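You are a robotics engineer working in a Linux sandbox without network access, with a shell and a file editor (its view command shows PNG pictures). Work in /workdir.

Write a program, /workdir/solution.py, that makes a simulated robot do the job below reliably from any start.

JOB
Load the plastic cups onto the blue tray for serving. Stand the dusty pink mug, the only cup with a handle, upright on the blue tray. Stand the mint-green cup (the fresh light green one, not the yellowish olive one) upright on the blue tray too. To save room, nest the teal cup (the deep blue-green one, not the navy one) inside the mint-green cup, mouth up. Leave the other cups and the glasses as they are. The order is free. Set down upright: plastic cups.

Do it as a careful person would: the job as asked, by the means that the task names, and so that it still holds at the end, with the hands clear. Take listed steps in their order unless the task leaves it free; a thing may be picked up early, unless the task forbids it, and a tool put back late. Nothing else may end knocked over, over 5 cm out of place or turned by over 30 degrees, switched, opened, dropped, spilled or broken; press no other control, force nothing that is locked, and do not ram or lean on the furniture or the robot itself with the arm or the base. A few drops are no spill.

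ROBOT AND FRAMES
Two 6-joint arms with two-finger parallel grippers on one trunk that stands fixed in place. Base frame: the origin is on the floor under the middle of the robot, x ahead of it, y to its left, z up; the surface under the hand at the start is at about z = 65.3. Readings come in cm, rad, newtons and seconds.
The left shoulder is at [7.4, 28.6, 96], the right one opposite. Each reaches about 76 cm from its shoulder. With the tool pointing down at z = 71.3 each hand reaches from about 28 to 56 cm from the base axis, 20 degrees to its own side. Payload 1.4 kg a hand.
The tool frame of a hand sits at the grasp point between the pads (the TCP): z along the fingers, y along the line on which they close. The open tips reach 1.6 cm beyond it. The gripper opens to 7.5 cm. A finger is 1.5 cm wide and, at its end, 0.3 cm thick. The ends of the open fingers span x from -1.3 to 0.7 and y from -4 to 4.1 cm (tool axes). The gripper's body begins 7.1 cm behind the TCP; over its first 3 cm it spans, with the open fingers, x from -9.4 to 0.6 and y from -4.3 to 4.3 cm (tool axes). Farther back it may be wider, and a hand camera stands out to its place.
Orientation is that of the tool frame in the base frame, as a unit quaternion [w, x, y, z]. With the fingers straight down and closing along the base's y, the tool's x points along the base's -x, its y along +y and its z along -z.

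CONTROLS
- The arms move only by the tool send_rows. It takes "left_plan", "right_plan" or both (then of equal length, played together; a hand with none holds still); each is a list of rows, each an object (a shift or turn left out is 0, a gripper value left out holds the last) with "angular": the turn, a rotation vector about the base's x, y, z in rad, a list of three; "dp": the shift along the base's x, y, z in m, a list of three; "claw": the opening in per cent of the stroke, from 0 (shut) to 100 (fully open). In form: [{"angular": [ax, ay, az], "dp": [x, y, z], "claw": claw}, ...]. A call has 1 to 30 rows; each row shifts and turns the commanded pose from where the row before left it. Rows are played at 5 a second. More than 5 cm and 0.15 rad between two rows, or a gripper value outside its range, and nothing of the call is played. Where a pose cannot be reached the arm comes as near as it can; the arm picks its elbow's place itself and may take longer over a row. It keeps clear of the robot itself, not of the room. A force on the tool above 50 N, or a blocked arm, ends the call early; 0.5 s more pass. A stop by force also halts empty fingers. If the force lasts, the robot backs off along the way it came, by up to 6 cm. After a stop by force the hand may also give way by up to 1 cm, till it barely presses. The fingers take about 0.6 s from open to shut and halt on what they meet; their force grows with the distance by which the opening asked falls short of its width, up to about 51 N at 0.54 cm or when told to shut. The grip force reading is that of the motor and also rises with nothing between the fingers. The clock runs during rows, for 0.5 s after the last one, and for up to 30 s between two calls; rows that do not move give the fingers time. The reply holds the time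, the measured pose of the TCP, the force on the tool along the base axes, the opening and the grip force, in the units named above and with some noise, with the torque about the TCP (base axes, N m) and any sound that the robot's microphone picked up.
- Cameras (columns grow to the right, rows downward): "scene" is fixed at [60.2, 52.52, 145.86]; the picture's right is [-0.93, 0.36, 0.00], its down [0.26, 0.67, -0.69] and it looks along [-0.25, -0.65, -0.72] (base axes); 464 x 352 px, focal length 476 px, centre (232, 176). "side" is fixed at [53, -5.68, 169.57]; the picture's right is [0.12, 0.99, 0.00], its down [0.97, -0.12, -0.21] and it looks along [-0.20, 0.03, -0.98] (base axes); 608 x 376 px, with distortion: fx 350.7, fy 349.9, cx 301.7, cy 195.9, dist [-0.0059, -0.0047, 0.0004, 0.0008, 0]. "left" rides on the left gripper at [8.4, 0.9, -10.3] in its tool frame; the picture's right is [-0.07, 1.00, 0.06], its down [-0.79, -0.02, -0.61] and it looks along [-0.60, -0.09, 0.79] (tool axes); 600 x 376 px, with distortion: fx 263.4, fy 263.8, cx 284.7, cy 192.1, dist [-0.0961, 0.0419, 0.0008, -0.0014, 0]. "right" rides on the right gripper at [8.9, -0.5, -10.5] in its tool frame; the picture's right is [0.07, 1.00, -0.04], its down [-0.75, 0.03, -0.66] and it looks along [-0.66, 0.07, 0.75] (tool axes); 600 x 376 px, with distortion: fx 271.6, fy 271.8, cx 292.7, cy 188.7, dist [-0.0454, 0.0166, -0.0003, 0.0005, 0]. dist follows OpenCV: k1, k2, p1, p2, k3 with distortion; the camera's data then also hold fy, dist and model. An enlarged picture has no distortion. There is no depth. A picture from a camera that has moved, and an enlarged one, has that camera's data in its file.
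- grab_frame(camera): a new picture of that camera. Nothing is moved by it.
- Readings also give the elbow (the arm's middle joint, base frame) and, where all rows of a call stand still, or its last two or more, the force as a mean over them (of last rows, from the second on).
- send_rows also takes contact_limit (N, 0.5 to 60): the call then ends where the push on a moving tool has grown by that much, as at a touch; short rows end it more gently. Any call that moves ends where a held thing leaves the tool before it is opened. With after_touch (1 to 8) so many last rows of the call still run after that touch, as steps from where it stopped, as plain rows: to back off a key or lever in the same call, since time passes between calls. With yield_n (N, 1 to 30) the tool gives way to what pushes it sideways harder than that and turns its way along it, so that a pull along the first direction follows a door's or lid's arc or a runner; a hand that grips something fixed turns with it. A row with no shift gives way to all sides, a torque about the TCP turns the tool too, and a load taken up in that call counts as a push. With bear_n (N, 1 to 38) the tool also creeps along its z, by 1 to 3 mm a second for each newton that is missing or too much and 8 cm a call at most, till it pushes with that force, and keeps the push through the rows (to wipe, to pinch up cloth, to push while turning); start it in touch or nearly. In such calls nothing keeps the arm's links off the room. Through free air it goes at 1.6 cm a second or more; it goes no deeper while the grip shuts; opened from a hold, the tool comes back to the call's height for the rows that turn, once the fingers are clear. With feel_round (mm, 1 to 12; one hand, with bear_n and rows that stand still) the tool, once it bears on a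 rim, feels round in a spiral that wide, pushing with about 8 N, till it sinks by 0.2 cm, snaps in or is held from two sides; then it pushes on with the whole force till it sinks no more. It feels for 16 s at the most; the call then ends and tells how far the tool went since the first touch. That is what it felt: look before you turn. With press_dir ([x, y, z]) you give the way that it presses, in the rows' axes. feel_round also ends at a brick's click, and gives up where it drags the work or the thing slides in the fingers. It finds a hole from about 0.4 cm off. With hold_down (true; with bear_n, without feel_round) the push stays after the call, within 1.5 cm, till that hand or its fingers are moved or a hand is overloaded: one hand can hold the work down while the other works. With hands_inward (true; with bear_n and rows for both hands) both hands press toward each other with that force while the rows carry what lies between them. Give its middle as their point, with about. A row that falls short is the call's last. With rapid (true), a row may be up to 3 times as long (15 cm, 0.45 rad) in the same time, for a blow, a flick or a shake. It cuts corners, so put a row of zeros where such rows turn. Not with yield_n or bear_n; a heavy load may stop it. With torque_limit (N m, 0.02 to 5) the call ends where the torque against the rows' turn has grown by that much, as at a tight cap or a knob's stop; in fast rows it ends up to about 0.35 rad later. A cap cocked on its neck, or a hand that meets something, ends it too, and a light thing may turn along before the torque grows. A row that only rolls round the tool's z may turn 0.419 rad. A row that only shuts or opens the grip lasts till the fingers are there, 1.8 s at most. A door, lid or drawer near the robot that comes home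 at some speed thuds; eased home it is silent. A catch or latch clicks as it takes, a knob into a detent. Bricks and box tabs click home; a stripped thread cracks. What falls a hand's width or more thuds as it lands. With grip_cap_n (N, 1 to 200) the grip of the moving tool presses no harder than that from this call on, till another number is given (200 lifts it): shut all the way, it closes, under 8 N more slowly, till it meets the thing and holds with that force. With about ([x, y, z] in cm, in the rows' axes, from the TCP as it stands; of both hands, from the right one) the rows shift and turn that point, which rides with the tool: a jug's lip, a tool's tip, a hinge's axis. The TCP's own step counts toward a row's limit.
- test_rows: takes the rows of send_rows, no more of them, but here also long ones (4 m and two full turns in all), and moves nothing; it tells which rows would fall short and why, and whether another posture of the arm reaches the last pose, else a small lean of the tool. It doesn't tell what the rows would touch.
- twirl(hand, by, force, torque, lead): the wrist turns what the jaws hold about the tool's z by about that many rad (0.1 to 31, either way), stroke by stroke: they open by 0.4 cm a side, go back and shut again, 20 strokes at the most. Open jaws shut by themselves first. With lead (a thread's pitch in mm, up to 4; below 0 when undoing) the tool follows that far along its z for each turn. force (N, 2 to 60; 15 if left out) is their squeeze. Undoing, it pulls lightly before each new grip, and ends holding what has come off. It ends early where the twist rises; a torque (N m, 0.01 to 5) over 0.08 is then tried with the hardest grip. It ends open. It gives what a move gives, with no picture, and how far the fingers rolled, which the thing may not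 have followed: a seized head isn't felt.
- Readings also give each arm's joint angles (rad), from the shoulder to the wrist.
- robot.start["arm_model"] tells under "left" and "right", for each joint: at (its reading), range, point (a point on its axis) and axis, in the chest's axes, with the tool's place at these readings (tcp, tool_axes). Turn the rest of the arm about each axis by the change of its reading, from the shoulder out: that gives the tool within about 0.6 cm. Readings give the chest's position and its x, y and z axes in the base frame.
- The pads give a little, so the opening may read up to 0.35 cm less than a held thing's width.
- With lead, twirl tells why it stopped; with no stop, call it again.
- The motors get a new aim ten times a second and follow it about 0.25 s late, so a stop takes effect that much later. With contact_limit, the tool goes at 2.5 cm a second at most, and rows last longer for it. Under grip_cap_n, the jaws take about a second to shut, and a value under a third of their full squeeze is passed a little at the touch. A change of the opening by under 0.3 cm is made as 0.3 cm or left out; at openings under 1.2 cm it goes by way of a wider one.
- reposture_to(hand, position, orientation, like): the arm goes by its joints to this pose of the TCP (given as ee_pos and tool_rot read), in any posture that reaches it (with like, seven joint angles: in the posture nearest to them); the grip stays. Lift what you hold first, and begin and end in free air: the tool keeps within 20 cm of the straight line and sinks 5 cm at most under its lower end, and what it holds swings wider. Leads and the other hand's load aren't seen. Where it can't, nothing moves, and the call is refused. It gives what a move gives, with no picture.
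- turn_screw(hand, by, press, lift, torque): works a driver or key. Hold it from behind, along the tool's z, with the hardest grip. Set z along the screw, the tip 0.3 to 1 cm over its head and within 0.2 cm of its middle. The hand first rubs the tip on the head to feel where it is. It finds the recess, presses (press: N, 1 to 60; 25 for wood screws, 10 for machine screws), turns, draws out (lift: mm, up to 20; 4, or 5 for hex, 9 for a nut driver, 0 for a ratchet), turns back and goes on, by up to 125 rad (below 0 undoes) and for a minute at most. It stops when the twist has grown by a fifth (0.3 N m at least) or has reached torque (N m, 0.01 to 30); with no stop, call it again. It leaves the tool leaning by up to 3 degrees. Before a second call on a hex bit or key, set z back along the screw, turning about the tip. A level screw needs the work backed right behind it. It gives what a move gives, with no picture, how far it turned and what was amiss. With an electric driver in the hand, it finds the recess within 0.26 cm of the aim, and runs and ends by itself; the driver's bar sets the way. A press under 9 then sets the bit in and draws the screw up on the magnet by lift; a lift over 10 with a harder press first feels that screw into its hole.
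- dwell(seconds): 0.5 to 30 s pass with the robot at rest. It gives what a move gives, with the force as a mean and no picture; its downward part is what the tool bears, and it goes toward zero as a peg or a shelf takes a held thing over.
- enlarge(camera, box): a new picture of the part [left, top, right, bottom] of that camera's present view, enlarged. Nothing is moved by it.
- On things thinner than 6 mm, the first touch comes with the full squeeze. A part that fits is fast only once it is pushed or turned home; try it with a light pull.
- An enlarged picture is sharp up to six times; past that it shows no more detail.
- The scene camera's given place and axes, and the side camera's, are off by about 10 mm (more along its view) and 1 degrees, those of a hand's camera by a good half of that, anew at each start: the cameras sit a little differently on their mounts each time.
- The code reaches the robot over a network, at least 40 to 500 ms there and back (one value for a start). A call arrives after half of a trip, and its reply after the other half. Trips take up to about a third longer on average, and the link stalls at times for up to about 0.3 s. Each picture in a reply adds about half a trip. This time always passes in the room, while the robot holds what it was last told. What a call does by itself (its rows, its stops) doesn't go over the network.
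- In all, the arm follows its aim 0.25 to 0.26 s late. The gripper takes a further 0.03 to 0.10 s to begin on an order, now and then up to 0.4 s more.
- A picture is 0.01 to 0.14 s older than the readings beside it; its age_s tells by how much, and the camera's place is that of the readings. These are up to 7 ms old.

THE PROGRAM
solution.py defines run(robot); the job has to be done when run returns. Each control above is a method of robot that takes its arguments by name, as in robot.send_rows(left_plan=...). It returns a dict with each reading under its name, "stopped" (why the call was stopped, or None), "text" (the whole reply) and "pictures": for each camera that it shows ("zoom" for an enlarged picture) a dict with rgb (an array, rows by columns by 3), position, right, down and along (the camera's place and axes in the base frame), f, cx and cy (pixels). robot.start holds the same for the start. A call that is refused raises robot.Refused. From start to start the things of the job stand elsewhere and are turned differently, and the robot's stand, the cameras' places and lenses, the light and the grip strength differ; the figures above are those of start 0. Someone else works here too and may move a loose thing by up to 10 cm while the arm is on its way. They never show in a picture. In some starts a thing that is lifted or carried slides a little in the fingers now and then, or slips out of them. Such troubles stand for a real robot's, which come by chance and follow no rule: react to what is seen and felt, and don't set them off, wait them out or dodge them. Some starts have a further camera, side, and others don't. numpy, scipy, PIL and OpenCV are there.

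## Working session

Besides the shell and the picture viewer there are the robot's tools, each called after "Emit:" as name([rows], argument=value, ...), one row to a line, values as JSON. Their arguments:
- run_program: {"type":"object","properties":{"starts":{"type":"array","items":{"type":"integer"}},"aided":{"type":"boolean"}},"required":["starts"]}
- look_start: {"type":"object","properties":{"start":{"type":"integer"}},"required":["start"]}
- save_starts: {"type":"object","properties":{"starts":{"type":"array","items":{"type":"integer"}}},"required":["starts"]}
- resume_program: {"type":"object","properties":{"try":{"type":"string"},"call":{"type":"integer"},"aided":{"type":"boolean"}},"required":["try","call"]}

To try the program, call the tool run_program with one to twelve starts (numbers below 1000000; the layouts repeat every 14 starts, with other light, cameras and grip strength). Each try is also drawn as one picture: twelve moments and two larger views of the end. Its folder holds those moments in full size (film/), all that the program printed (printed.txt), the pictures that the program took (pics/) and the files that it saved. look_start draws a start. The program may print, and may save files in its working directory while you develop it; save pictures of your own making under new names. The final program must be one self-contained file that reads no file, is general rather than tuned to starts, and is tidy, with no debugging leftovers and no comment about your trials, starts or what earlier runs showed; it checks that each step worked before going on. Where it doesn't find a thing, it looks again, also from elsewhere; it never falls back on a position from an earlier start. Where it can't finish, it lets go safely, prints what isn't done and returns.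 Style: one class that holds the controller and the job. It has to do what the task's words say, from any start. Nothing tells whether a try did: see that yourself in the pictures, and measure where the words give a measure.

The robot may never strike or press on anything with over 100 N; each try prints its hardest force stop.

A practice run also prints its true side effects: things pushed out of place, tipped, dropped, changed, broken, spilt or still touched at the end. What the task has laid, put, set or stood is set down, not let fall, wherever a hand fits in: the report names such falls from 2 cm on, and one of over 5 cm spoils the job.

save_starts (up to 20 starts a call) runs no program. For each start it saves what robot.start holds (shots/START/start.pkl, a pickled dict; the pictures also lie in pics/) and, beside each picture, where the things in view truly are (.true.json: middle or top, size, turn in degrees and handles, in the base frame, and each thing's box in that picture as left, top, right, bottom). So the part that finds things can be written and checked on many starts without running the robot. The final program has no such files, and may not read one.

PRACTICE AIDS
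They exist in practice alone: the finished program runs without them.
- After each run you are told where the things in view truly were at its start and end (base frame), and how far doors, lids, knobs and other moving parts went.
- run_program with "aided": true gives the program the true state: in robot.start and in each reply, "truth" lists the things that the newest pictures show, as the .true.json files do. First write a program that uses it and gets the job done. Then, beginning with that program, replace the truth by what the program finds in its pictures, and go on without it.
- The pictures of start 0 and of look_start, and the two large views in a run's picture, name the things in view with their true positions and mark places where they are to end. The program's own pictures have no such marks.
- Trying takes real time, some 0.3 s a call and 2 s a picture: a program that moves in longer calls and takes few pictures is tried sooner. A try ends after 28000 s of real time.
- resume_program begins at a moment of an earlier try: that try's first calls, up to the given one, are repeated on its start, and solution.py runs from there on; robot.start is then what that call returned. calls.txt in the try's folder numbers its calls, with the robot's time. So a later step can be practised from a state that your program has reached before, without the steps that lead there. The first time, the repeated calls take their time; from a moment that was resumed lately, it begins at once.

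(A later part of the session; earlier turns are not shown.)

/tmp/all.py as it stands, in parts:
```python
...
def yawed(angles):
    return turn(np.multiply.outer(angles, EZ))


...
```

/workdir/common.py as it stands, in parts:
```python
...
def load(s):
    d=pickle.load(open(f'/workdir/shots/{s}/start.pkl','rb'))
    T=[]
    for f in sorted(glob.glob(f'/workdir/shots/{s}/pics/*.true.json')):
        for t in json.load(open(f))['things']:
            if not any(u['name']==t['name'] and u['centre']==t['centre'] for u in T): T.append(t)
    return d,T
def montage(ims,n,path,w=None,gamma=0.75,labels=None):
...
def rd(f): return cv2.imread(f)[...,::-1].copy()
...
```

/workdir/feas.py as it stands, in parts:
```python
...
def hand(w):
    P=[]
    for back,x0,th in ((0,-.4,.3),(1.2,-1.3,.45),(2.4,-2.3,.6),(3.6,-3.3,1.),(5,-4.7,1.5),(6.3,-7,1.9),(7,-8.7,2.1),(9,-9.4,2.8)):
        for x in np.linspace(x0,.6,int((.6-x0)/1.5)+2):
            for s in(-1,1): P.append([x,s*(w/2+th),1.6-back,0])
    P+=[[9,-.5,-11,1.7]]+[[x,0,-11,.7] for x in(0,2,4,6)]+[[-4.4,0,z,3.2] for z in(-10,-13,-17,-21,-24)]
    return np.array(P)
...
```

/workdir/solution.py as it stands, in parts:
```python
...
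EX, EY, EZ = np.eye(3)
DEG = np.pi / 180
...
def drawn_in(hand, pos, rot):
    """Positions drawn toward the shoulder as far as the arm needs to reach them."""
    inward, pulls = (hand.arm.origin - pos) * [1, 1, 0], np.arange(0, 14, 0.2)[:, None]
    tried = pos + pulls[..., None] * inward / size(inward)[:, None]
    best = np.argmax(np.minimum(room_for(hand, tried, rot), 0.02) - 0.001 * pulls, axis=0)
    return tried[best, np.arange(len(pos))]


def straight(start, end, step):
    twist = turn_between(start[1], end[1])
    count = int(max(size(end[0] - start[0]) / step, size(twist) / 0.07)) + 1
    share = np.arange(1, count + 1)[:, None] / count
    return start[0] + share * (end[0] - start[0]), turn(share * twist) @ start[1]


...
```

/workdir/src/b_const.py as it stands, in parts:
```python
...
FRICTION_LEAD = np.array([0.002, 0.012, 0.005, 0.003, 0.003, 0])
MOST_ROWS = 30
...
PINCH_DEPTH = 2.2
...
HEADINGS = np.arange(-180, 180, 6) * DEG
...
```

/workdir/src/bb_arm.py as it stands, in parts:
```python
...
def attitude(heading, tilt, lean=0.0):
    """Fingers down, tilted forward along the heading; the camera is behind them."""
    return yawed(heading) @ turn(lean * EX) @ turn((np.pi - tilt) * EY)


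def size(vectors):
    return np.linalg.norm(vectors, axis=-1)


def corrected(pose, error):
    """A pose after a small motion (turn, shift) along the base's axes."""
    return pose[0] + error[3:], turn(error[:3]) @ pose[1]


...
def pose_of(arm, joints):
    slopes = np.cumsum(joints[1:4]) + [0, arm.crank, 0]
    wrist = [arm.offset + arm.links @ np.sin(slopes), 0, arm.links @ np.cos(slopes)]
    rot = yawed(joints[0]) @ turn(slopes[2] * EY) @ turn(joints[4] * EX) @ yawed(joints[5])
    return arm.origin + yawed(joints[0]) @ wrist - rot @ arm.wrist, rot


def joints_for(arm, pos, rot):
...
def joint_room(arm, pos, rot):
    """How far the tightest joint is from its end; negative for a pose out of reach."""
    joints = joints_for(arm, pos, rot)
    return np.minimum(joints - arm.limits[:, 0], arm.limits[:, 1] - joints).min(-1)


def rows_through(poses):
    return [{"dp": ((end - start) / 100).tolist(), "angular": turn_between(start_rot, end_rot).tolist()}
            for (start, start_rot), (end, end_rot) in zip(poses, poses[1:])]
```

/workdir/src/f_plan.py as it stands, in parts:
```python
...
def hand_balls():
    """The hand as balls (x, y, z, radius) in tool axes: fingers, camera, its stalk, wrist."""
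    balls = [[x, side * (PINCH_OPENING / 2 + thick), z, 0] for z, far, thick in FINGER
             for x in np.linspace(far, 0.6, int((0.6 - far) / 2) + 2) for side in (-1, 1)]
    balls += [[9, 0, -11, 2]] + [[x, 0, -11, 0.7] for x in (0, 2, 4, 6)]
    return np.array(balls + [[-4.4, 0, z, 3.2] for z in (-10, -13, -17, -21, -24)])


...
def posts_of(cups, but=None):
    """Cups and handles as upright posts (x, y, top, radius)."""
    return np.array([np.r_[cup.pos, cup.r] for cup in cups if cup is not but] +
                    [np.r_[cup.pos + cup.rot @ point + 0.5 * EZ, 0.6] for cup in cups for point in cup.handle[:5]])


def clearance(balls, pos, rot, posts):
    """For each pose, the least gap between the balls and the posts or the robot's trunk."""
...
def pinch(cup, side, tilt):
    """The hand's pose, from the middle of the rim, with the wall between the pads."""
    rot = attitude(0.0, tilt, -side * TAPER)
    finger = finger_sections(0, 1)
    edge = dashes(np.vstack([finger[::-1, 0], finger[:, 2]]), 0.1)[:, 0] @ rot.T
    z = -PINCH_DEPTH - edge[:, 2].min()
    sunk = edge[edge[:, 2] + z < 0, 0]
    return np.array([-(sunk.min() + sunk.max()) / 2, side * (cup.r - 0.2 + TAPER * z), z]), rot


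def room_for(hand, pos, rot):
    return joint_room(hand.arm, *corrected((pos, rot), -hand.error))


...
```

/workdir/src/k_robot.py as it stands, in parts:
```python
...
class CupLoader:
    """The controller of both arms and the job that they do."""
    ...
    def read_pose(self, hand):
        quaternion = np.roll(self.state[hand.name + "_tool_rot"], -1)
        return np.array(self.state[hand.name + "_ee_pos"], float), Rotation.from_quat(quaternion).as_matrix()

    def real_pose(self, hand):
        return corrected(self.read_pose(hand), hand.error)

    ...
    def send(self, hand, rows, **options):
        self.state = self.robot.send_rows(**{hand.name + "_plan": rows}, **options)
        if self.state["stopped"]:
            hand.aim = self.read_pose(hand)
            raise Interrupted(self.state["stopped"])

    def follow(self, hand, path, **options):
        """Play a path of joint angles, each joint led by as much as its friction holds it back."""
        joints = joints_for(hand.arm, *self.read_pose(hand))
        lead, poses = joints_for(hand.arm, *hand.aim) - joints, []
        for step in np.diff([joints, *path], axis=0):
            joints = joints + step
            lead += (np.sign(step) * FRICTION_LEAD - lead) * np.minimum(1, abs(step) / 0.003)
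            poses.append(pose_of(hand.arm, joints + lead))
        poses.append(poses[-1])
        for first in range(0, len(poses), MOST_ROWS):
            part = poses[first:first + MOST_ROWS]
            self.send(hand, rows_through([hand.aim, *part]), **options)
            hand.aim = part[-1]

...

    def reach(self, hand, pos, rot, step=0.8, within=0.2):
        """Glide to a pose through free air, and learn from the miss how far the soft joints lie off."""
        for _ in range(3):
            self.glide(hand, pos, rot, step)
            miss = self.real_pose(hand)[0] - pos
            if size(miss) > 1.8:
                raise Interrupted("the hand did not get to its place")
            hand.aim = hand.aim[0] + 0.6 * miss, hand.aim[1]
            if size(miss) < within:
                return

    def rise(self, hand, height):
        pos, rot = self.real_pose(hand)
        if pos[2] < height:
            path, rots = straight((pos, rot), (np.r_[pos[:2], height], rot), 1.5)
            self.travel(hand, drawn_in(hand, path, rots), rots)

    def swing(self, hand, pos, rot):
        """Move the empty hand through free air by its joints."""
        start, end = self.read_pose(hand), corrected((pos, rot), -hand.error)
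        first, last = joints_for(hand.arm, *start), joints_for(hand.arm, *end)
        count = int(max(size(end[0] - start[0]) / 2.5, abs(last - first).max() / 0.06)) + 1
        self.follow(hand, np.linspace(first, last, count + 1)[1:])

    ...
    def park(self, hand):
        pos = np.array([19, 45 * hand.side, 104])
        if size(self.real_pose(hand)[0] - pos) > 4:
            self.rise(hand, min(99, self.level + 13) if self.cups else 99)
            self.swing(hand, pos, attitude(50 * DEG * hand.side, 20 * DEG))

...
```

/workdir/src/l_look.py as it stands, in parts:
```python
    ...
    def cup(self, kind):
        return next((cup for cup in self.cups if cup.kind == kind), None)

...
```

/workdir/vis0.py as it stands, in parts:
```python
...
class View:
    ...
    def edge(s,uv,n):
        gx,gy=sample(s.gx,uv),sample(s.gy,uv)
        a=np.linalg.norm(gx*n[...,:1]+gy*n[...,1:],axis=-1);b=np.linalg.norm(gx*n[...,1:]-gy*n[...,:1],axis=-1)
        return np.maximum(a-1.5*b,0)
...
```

```bash
cd /workdir && cp -r src src_bak2 && python - <<'E'
import re
p='src/k_robot.py';s=open(p).read()
old=s[s.index("    def follow("):s.index("    def reach(")]
new='''    def follow(self, hand, path, pace):
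        """Play a path of joint angles, each joint led by as much as its friction holds it back."""
        joints, aims = joints_for(hand.arm, *self.read_pose(hand)), [joints_for(hand.arm, *hand.aim)]
        lead = aims[0] - joints
        for step in np.diff([joints, *path], axis=0):
            joints = joints + step
            lead += (np.sign(step) * FRICTION_LEAD - lead) * np.minimum(1, abs(step) / FLIP)
            aims.append(joints + lead)
        poses = [pose_of(hand.arm, aim) for aim in eased(hand.arm, np.array(aims), pace)]
        for first in range(0, len(poses), MOST_ROWS):
            part = poses[first:first + MOST_ROWS]
            self.send(hand, rows_through([hand.aim, *part]))
            hand.aim = part[-1]

    def travel(self, hand, pos, rot, pace):
        """Move the real hand through a series of poses, by up to pace cm a row."""
        self.follow(hand, joints_for(hand.arm, *corrected((pos, rot), -hand.error)), pace)

    def glide(self, hand, pos, rot, pace=0.8):
        self.travel(hand, *straight(self.real_pose(hand), (pos, rot), 0.5), pace)

'''
s=s.replace(old,new)
s=s.replace("self.travel(hand, drawn_in(hand, path, rots), rots)","self.travel(hand, drawn_in(hand, path, rots), rots, 1.5)")
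s=s.replace("self.follow(hand, np.linspace(first, last, count + 1)[1:])","self.follow(hand, np.linspace(first, last, count + 1)[1:], 3)")
open(p,'w').write(s)
p='src/bb_arm.py';s=open(p).read()
s=s.replace("def rows_through(",'''def eased(arm, path, pace):
    """A path of joint angles cut into rows that start and end gently and go up to pace cm each."""
    places = np.array([pose_of(arm, joints)[0] for joints in path])
    lengths = np.maximum(size(np.diff(places, axis=0)), 30 * size(np.diff(path, axis=0)))
    way, marks = np.r_[0, np.cumsum(lengths)], [0]
    while marks[-1] <= way[-1]:
        marks.append(marks[-1] + min(pace, CREEP + 0.6 * marks[-1], CREEP + 0.3 * (way[-1] - marks[-1])))
    return np.transpose([np.interp(marks[1:], way, angles) for angles in path.T])


def rows_through(''')
open(p,'w').write(s)
open('src/b_const.py','a').write("FLIP = 0.003\nCREEP = 0.08\n")
E
cat > exp2.py <<'E'

def run(robot):
    import pickle
    G=globals();c=CupLoader(robot);log=[]
    A=np.array([0.002, 0.012, 0.005, 0.003, 0.003, 0]);B=np.array([0.004, 0.016, 0.010, 0.008, 0.004, 0.005])
    for h in c.hands: c.park(h)
    for h in c.hands:
        for pi,(p,R) in enumerate([(np.array([45,10*h.side,93.]),attitude(-h.side*30*DEG,15*DEG)),(np.array([65,10*h.side,92.]),attitude(-h.side*15*DEG,45*DEG)),(np.array([72,3*h.side,93.]),attitude(-h.side*30*DEG,64*DEG))]):
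            c.swing(h,p+3*EZ,R)
            for vi,(ld,fl) in enumerate([(A,.003),(B,.003),(B,.008)]):
              G['FRICTION_LEAD']=ld;G['FLIP']=fl;rg=np.random.default_rng(pi)
              for k in range(14):
                t=p+rg.normal(size=3)*[.3,.3,.3]+EZ*[2,0,0,0,-1,-1,1][k%7]
                c.glide(h,t,R,.6)
                log.append(dict(h=h.name,pi=pi,vi=vi,t=t,aim=h.aim,read=c.read_pose(h),q=c.state[h.name+'_joint angles'],qa=joints_for(h.arm,*h.aim),qr=joints_for(h.arm,*c.read_pose(h)),qt=joints_for(h.arm,t,R),room=joint_room(h.arm,t,R),short='short' in c.state['text']))
        if h.side>0:
            print('aim',h.aim[0],'read',c.read_pose(h)[0])
            for d in ([.01]*8,[0],[-.01]*4):
                s=robot.send_rows(left_plan=[{'dp':[a,0,0]} for a in d]);print(s['left_ee_pos'],s['stopped'],s['text'].split('\n')[-1])
        else: c.park(h)
    pickle.dump(log,open('log.pkl','wb'))
E
cat src/*.py exp2.py > solution.py
```

```text
(no output)
```

Emit:
run_program(starts=[36,37], aided=true)

```text
start 36: the program ran to its end; ended at 935 s after 273 calls; force stops 0; side effects: none; picture: runs/021_start36/film.png
truly, at the start (base frame, cm): mug middle [54.5, -17.2, 69.0], turned 95.0 degrees; tray middle [56.5, 2.4, 65.4], turned 84.0 degrees; mint plastic cup middle [39.8, -10.7, 68.8], turned -121.0 degrees; plastic cup middle [27.7, -9.0, 68.8], turned 96.0 degrees; floral glass middle [36.3, 12.2, 70.3], turned 25.0 degrees; slim glass middle [35.7, 4.7, 70.8], turned -25.0 degrees; plain highball glass middle [31.9, 19.7, 70.7], turned -25.0 degrees; faceted glass middle [35.3, -1.8, 70.0], turned 50.0 degrees; short glass middle [35.8, 25.8, 68.5], turned 100.0 degrees; plastic cup middle [36.8, -18.7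, 68.8], turned -75.0 degrees; navy plastic cup middle [43.9, -23.4, 68.8], turned -115.0 degrees; short glass middle [34.6, 33.1, 68.5], turned 72.0 degrees; pale grey plastic cup middle [46.0, -15.0, 68.8], turned 85.0 degrees; olive plastic cup middle [47.1, -31.7, 68.8], turned -105.0 degrees; dark grey plastic cup middle [57.1, -27.6, 68.8], turned 92.0 degrees; short glass middle [33.8, 43.7, 68.5], turned 50.0 degrees
truly, at the end (base frame, cm): mug middle [54.5, -17.2, 69.0], turned 95.0 degrees; tray middle [56.5, 2.4, 65.4], turned 84.0 degrees; mint plastic cup middle [39.8, -10.7, 68.8], turned -121.0 degrees; plastic cup middle [27.7, -9.0, 68.8], turned 96.0 degrees; pale grey plastic cup middle [46.0, -15.0, 68.8], turned 85.0 degrees; tray middle [58.5, 27.0, 65.4], turned 85.0 degrees; slim glass middle [35.7, 4.7, 70.8], turned -25.0 degrees; floral glass middle [36.3, 12.2, 70.3], turned 25.0 degrees; dark grey plastic cup middle [57.1, -27.6, 68.8], turned 92.0 degrees; faceted glass middle [35.3, -1.8, 70.0], turned 50.0 degrees; navy plastic cup middle [43.9, -23.4, 68.8], turned -115.0 degrees
aim [71.84475333  3.1388213  93.73115772] read [71.72  3.22 94.32]
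[72.17, 3.17, 94.31] None chest axes: [[1.0, 0.0, 0.0], [0.0, 1.0, 0.0], [0.0, 0.0, 1.0]]
[72.17, 3.15, 94.36] None chest axes: [[1.0, 0.0, 0.0], [0.0, 1.0, 0.0], [0.0, 0.0, 1.0]]
[67.99, 3.59, 92.44] None chest axes: [[1.0, 0.0, 0.0], [0.0, 1.0, 0.0], [0.0, 0.0, 1.0]]

start 37: the program ran to its end; ended at 865 s after 274 calls; force stops 0; side effects: none; picture: runs/021_start37/film.png
truly, at the start (base frame, cm): mug middle [62.1, 1.5, 73.7], turned 162.0 degrees; tray middle [61.5, 18.6, 69.3], turned 89.0 degrees; mint plastic cup middle [45.1, 2.6, 73.2], turned -109.0 degrees; plastic cup middle [26.3, 0.5, 73.2], turned -63.0 degrees; floral glass middle [38.2, 26.2, 74.6], turned 31.0 degrees; slim glass middle [38.4, 18.3, 75.1], turned -19.0 degrees; plain highball glass middle [32.7, 33.6, 75.0], turned -19.0 degrees; plastic cup middle [42.4, -6.1, 73.2], turned -69.0 degrees; faceted glass middle [35.2, 9.1, 74.2], turned 37.0 degrees; short glass middle [31.6, 41.6, 72.7], turned 84.0 degrees; navy plastic cup middle [50.4, -10.2, 73.2], turned -109.0 degrees; pale grey plastic cup middle [51.7, -1.1, 73.2], turned 91.0 degrees; olive plastic cup middle [53.7, -20.1, 73.2], turned -90.0 degrees; short glass middle [38.0, 49.5, 72.7], turned 123.0 degrees; short glass middle [34.2, 58.6, 72.7], turned 126.0 degrees; dark grey plastic cup middle [67.1, -14.6, 73.2], turned 121.0 degrees
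truly, at the end (base frame, cm): mug middle [62.1, 1.5, 73.7], turned 162.0 degrees; tray middle [61.5, 18.6, 69.3], turned 89.0 degrees; mint plastic cup middle [45.1, 2.6, 73.2], turned -109.0 degrees; plastic cup middle [26.3, 0.5, 73.2], turned -63.0 degrees; pale grey plastic cup middle [51.7, -1.1, 73.2], turned 91.0 degrees; dark grey plastic cup middle [67.1, -14.6, 73.2], turned 121.0 degrees; navy plastic cup middle [50.4, -10.2, 73.2], turned -109.0 degrees; plastic cup middle [42.4, -6.1, 73.2], turned -69.0 degrees; olive plastic cup middle [53.7, -20.1, 73.2], turned -90.0 degrees; slim glass middle [38.4, 18.3, 75.1], turned -19.0 degrees; faceted glass middle [35.2, 9.1, 74.2], turned 37.0 degrees; floral glass middle [38.2, 26.2, 74.6], turned 31.0 degrees
aim [71.96626065  3.41950253 93.73161888] read [71.87  3.28 94.36]
[72.19, 3.19, 94.47] None chest axes: [[1.0, 0.0, 0.0], [0.0, 1.0, 0.0], [0.0, 0.0, 1.0]]
[72.19, 3.18, 94.51] None chest axes: [[1.0, 0.0, 0.0], [0.0, 1.0, 0.0], [0.0, 0.0, 1.0]]
[68.32, 3.42, 93.11] None chest axes: [[1.0, 0.0, 0.0], [0.0, 1.0, 0.0], [0.0, 0.0, 1.0]]
```

```bash
cd /workdir && cat > t10.py <<'E'
import pickle,numpy as np,cv2,glob
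np.set_printoptions(precision=2,suppress=True,linewidth=250)
for pi in range(3):
  for vi in range(3):
    o=[];E=[]
    for s in (36,37):
        L=pickle.load(open(f'runs/021_start{s}/log.pkl','rb'))
        for h in('right','left'):
            l=[r for r in L if r['h']==h and r['pi']==pi and r['vi']==vi]
            e=np.array([r['read'][0]-r['t'] for r in l]);E.append(e-e.mean(0))
            o.append('%5.2f±%.2f(%d)'%(e[:,2].mean(),e[:,2].std(),sum(r['short'] for r in l)))
    E=np.vstack(E);print(pi,vi,*o,'std',E.std(0),'max',abs(E).max(0),'room %.2f'%min(r['room'] for r in l))
L=pickle.load(open(f'runs/021_start37/log.pkl','rb'))
for vi in(0,1):
    l=[r for r in L if r['h']=='right' and r['pi']==1 and r['vi']==vi]
    for j in(1,2,3):
        print(' j%d want'%j,' '.join('%4.0f'%(1000*(b['qt'][j]-a['qr'][j])) for a,b in zip(l,l[1:])))
        print('    lead',' '.join('%4.0f'%(1000*(r['qa'][j]-r['qr'][j])) for r in l[1:]))
    print('    errz',' '.join('%4.1f'%(r['read'][0][2]-r['t'][2]) for r in l[1:]))
E
python t10.py
```

```text
0 0 -0.14±0.10(0) -0.15±0.11(0) -0.08±0.09(0) -0.14±0.14(0) std [0.08 0.06 0.11] max [0.23 0.13 0.34] room 0.39
0 1 -0.16±0.20(0) -0.10±0.22(0) -0.03±0.21(0) -0.12±0.18(0) std [0.11 0.07 0.2 ] max [0.3  0.22 0.59] room 0.39
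0 2 -0.12±0.14(0) -0.09±0.14(0) -0.05±0.16(0) -0.07±0.08(0) std [0.09 0.08 0.13] max [0.28 0.19 0.35] room 0.39
1 0 -0.03±0.35(0) -0.30±0.22(0) -0.20±0.26(0) -0.18±0.15(0) std [0.07 0.09 0.26] max [0.24 0.17 0.71] room 0.32
1 1 -0.07±0.26(0) -0.31±0.08(0) -0.10±0.27(0) -0.14±0.15(0) std [0.1  0.08 0.21] max [0.54 0.33 0.81] room 0.32
1 2  0.02±0.32(0) -0.40±0.30(0) -0.07±0.28(0) -0.12±0.29(0) std [0.13 0.09 0.3 ] max [0.56 0.22 0.96] room 0.32
2 0 -0.09±0.46(0) -0.35±0.29(0) -0.32±0.31(0) -0.33±0.30(0) std [0.08 0.1  0.35] max [0.19 0.24 1.32] room -0.20
2 1 -0.33±0.54(0) -0.52±0.39(0) -0.57±0.36(0) -0.19±0.30(0) std [0.1  0.12 0.41] max [0.47 0.41 1.34] room -0.20
2 2 -0.22±0.36(0) -0.59±0.63(0) -0.53±0.19(0) -0.27±0.41(0) std [0.09 0.09 0.43] max [0.4  0.27 1.25] room -0.20
 j1 want  -54   -3   12  -21    7  -30   17  -88   31   27   -4  -67   -1
    lead  -27  -12   10  -29    7  -24   -4  -32   -1   -1  -16  -27  -14
 j2 want  167    7  -25   96  -17  -29  -98  230  -67  -42   32  131  -76
    lead   32    4    5   35    2    3   -2   36   18   17   18   24    8
 j3 want -124  -15    4  -76   -4   60   70 -151   25   10  -31  -67   66
    lead  -26  -11   -6  -30   -6   -4    6  -25  -13   -9  -12  -18   -7
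    errz -0.2 -0.1  0.1 -0.3 -0.0 -0.5 -0.8 -0.3 -0.1 -0.1  0.0 -0.4  0.3
 j1 want  -49   -3   16  -36    7  -39   19  -86   38   24   -2  -67    0
    lead  -31  -12   -1  -33    3  -26    3  -30    0    5  -14  -30   -5
 j2 want  163    1  -42  118  -18  -15  -86  242  -78  -41   26  141  -78
    lead   31    7   21   38   11   10    5   31   15    6   33   27   -2
 j3 want -118   -5   14  -89   -1   77   68 -162   31    9  -28  -73   70
    lead  -21   -6  -14  -31  -11   -0    1  -25   -9   -2  -23  -19    6
    errz -0.3 -0.4 -0.1 -0.2  0.2  0.1 -0.3 -0.2 -0.2 -0.2  0.3 -0.3  0.6
```

```bash
cd /workdir && cat > t12.py <<'E'
import glob,re,numpy as np
np.set_printoptions(precision=2,suppress=True,linewidth=200)
R=[]
for f in sorted(glob.glob('runs/014_*/out.txt')+glob.glob('runs/013_*/out.txt')):
    for l in open(f):
        m=re.match(r'  LOOK \d+ t\d+ (.) \[(.*?)\] w \S+ err \[(.*?)\] \[(.*?)\]',l)
        if m:
            p,a,t=[np.array(x.split(),float) for x in m.groups()[1:]];sd=1 if m[1]=='l' else -1
            v=p[:2]-[5.4,28.6*sd];d=np.linalg.norm(v);v/=d
            R.append((f[5:16]+m[1],d,t[2],t[:2]@v,t[:2]@[-v[1],v[0]],a[:2]@[-v[1],v[0]],a[:2]@v,a[2]))
for k in sorted(set(r[0] for r in R)):
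    A=np.array([r[1:] for r in R if r[0]==k]);print(k,end=' ')
    for lo,hi in((25,42),(42,55),(55,80)):
        m=(A[:,0]>lo)&(A[:,0]<=hi)
        print('| d%2.0f z%5.1f r%5.1f p%5.1f'%tuple(np.median(A[m],0)[[0,1,2,4]]) if m.any() else '|'+' '*25,end=' ')
    print()
E
python t12.py
```

```text
014_start34l |                          | d50 z -0.2 r -0.2 p -3.8 |                          
014_start34r |                          | d44 z -0.6 r  0.1 p  3.2 | d62 z -0.6 r  0.2 p  2.0 
014_start35l |                          | d44 z -0.2 r -0.1 p  0.8 |                          
014_start35r | d32 z -0.1 r  0.1 p -0.6 | d50 z -0.4 r -0.4 p -1.0 |                          
014_start37l | d32 z -0.5 r  0.8 p  0.6 | d48 z -0.8 r  0.2 p  0.1 | d65 z -1.2 r  0.6 p  0.1 
014_start38l |                          | d49 z  0.0 r  0.1 p -0.5 |                          
014_start38r |                          |                          | d63 z  0.1 r -0.7 p  1.1 
014_start40l | d37 z  0.3 r -0.2 p -3.1 | d44 z  0.3 r  0.3 p -3.9 |                          
014_start40r |                          | d49 z -0.7 r -0.7 p  6.2 | d59 z -1.3 r -0.8 p  4.8 
014_start44l | d39 z  0.6 r  0.1 p -4.0 | d46 z  0.5 r -0.0 p -3.4 |                          
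014_start44r |                          |                          | d73 z -1.8 r -0.0 p  2.5 
```

```bash
cd /workdir && python - <<'E'
p='src/f_plan.py';s=open(p).read()
s=s.replace("    z = -PINCH_DEPTH - edge[:, 2].min()\n","    z = -min(PINCH_DEPTH, cup.mouth / np.tan(BLADE + abs(tilt - BLADE))) - edge[:, 2].min()\n")
open(p,'w').write(s)
open('src/b_const.py','a').write("BLADE = 19 * DEG\n")
E
cat > t13.py <<'E'
from dev import *
L=pickle.load(open('runs/014_start44/looks.pkl','rb'))
h,cups,t,st=pickle.loads(L[-1][0]);print(t.pos,t.r,h.error)
for name,err in(('far',h.error.copy()),('survey',np.r_[np.radians([-1.5,1.3,-.2]),.4,0,-.3]),('bad',np.r_[np.radians([-1.5,6,-.2]),-.8,0,-1.8])):
  h.error=err;print(name)
  for tilt in(55,60,65,70):
    o=[]
    for side in(-1,1):
        g=pinch(t,side,tilt*DEG);sp=yawed(HEADINGS);p=t.pos+sp@g[0];R=sp@g[1]
        room=np.minimum(room_for(h,p,R),room_for(h,p+4*EZ,R));gap=clearance(hand_balls(),p,R,posts_of(cups,t))
        o+=['(%d %d r%.2f g%.1f)'%(side,HEADINGS[k]/DEG,room[k],gap[k]) for k in np.where(room>0)[0]]
    print(' ',tilt,g[0],*o)
E
python t13.py; python fits.py 44 "range(22,25)" ; cat fits.py
```

```text
[75.57 -5.82 83.02] 4.183375590979132 [-0.    0.05 -0.   -0.19  0.52 -1.75]
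far
  55 [ 0.33  3.89 -0.83]
  60 [ 0.6   3.88 -0.91]
  65 [ 0.53  3.92 -0.61] (-1 -12 r0.01 g-2.0) (-1 -6 r0.09 g-1.2) (-1 0 r0.11 g-0.1) (-1 6 r0.06 g0.6) (1 29 r0.03 g-0.0) (1 36 r0.09 g1.2) (1 42 r0.09 g0.2) (1 48 r0.02 g-0.7)
  70 [ 0.49  3.95 -0.32] (-1 -18 r0.16 g-1.8) (-1 -12 r0.26 g-1.7) (-1 -6 r0.31 g-0.9) (-1 0 r0.33 g0.1) (-1 6 r0.31 g0.6) (-1 12 r0.26 g-0.5) (-1 18 r0.15 g-1.0) (1 18 r0.11 g-1.6) (1 24 r0.23 g-0.9) (1 29 r0.30 g0.1) (1 36 r0.32 g0.9) (1 42 r0.32 g-0.1) (1 48 r0.27 g-1.0) (1 54 r0.18 g-1.8)
survey
  55 [ 0.33  3.89 -0.83]
  60 [ 0.6   3.88 -0.91]
  65 [ 0.53  3.92 -0.61] (-1 -12 r0.09 g-2.0) (-1 -6 r0.16 g-1.2) (-1 0 r0.17 g-0.1) (-1 6 r0.14 g0.6) (-1 12 r0.05 g-0.1) (1 29 r0.12 g-0.0) (1 36 r0.17 g1.2) (1 42 r0.17 g0.2) (1 48 r0.13 g-0.7) (1 54 r0.00 g-1.5)
  70 [ 0.49  3.95 -0.32] (-1 -18 r0.21 g-1.8) (-1 -12 r0.30 g-1.7) (-1 -6 r0.35 g-0.9) (-1 0 r0.37 g0.1) (-1 6 r0.35 g0.6) (-1 12 r0.31 g-0.5) (-1 18 r0.22 g-1.0) (-1 24 r0.05 g-1.8) (1 18 r0.17 g-1.6) (1 24 r0.28 g-0.9) (1 29 r0.34 g0.1) (1 36 r0.37 g0.9) (1 42 r0.36 g-0.1) (1 48 r0.33 g-1.0) (1 54 r0.25 g-1.8) (1 59 r0.11 g-2.3)
bad
  55 [ 0.33  3.89 -0.83]
  60 [ 0.6   3.88 -0.91]
  65 [ 0.53  3.92 -0.61] (-1 -12 r0.07 g-2.0) (-1 -6 r0.14 g-1.2) (-1 0 r0.15 g-0.1) (-1 6 r0.11 g0.6) (-1 12 r0.01 g-0.1) (1 29 r0.08 g-0.0) (1 36 r0.14 g1.2) (1 42 r0.14 g0.2) (1 48 r0.08 g-0.7)
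  70 [ 0.49  3.95 -0.32] (-1 -18 r0.18 g-1.8) (-1 -12 r0.27 g-1.7) (-1 -6 r0.32 g-0.9) (-1 0 r0.33 g0.1) (-1 6 r0.31 g0.6) (-1 12 r0.26 g-0.5) (-1 18 r0.16 g-1.0) (1 18 r0.11 g-1.6) (1 24 r0.23 g-0.9) (1 29 r0.30 g0.1) (1 36 r0.32 g0.9) (1 42 r0.32 g-0.1) (1 48 r0.28 g-1.0) (1 54 r0.20 g-1.8) (1 59 r0.03 g-2.3)
from common import *
import sys
d=sorted(glob.glob('runs/*_start%s'%sys.argv[1]))[-1];F=sorted(glob.glob(d+'/fit*.jpg'));idx=eval(sys.argv[2])
montage([rd(F[i]) for i in idx if i<len(F)],4,'v/a.png',w=450,gamma=1,labels=['']*99)Traceback (most recent call last):
  File "/workdir/fits.py", line 4, in <module>
    montage([rd(F[i]) for i in idx if i<len(F)],4,'v/a.png',w=450,gamma=1,labels=['']*99)
    ~~~~~~~^^^^^^^^^^^^^^^^^^^^^^^^^^^^^^^^^^^^^^^^^^^^^^^^^^^^^^^^^^^^^^^^^^^^^^^^^^^^^^
  File "/workdir/common.py", line 11, in montage
    H=max(i.shape[0] for i in ims);W=max(i.shape[1] for i in ims)
ValueError: max() iterable argument is empty
```

View /workdir/v/a.png

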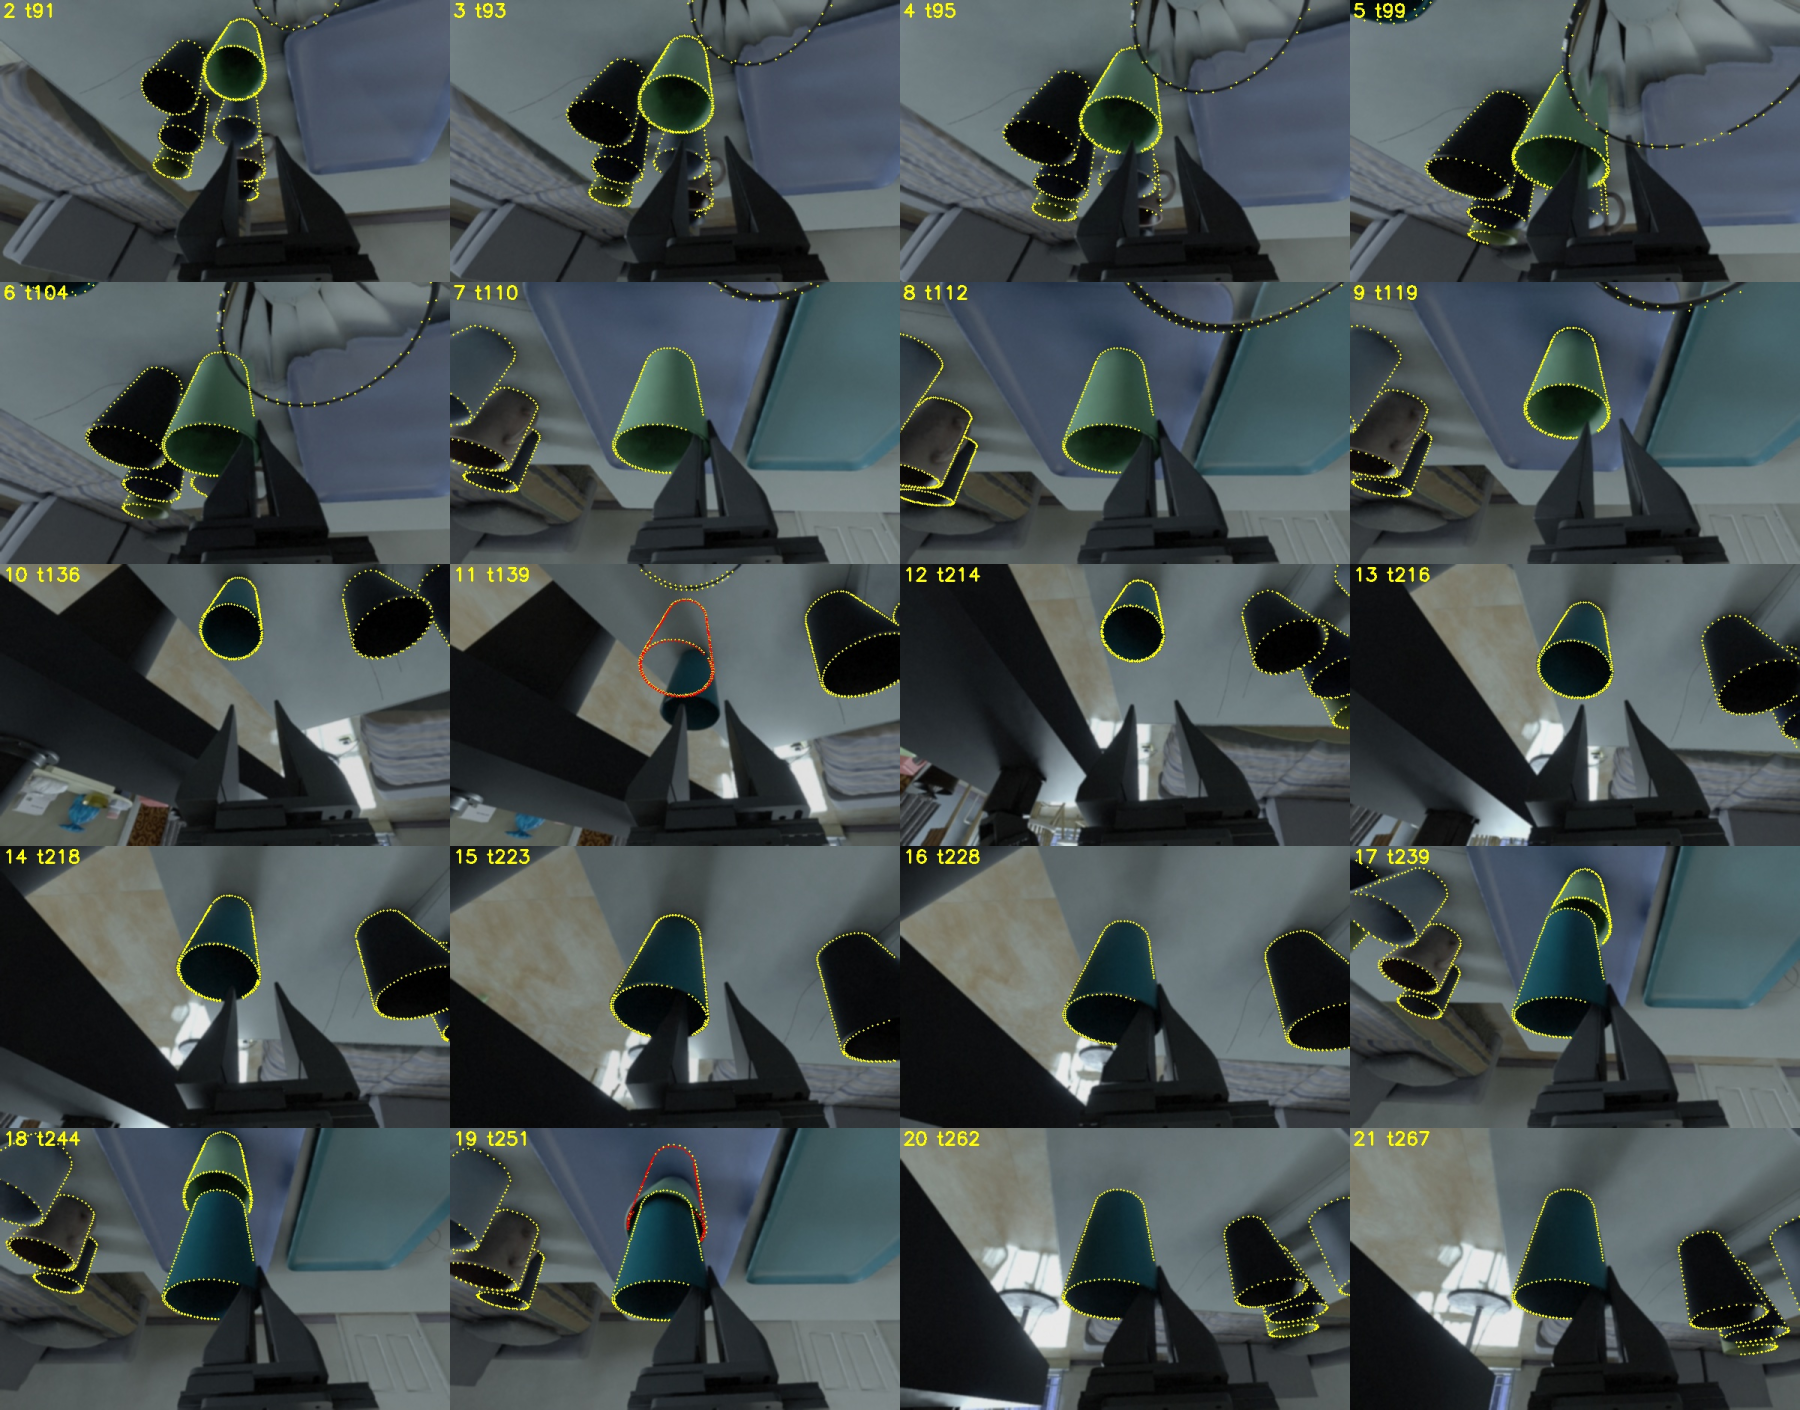

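```bash
cd /workdir && cat > fits.py <<'E'
from common import *
import sys,os
d=os.path.dirname(sorted(glob.glob('runs/*_start%s/fit00.jpg'%sys.argv[1]))[-1]);F=sorted(glob.glob(d+'/fit*.jpg'));idx=[i for i in eval(sys.argv[2]) if i<len(F)]
montage([rd(F[i]) for i in idx],min(len(idx),3),'v/a.png',w=450,gamma=1,labels=['']*99)
E
python fits.py 44 "range(22,25)"
```

```text
(no output)
```

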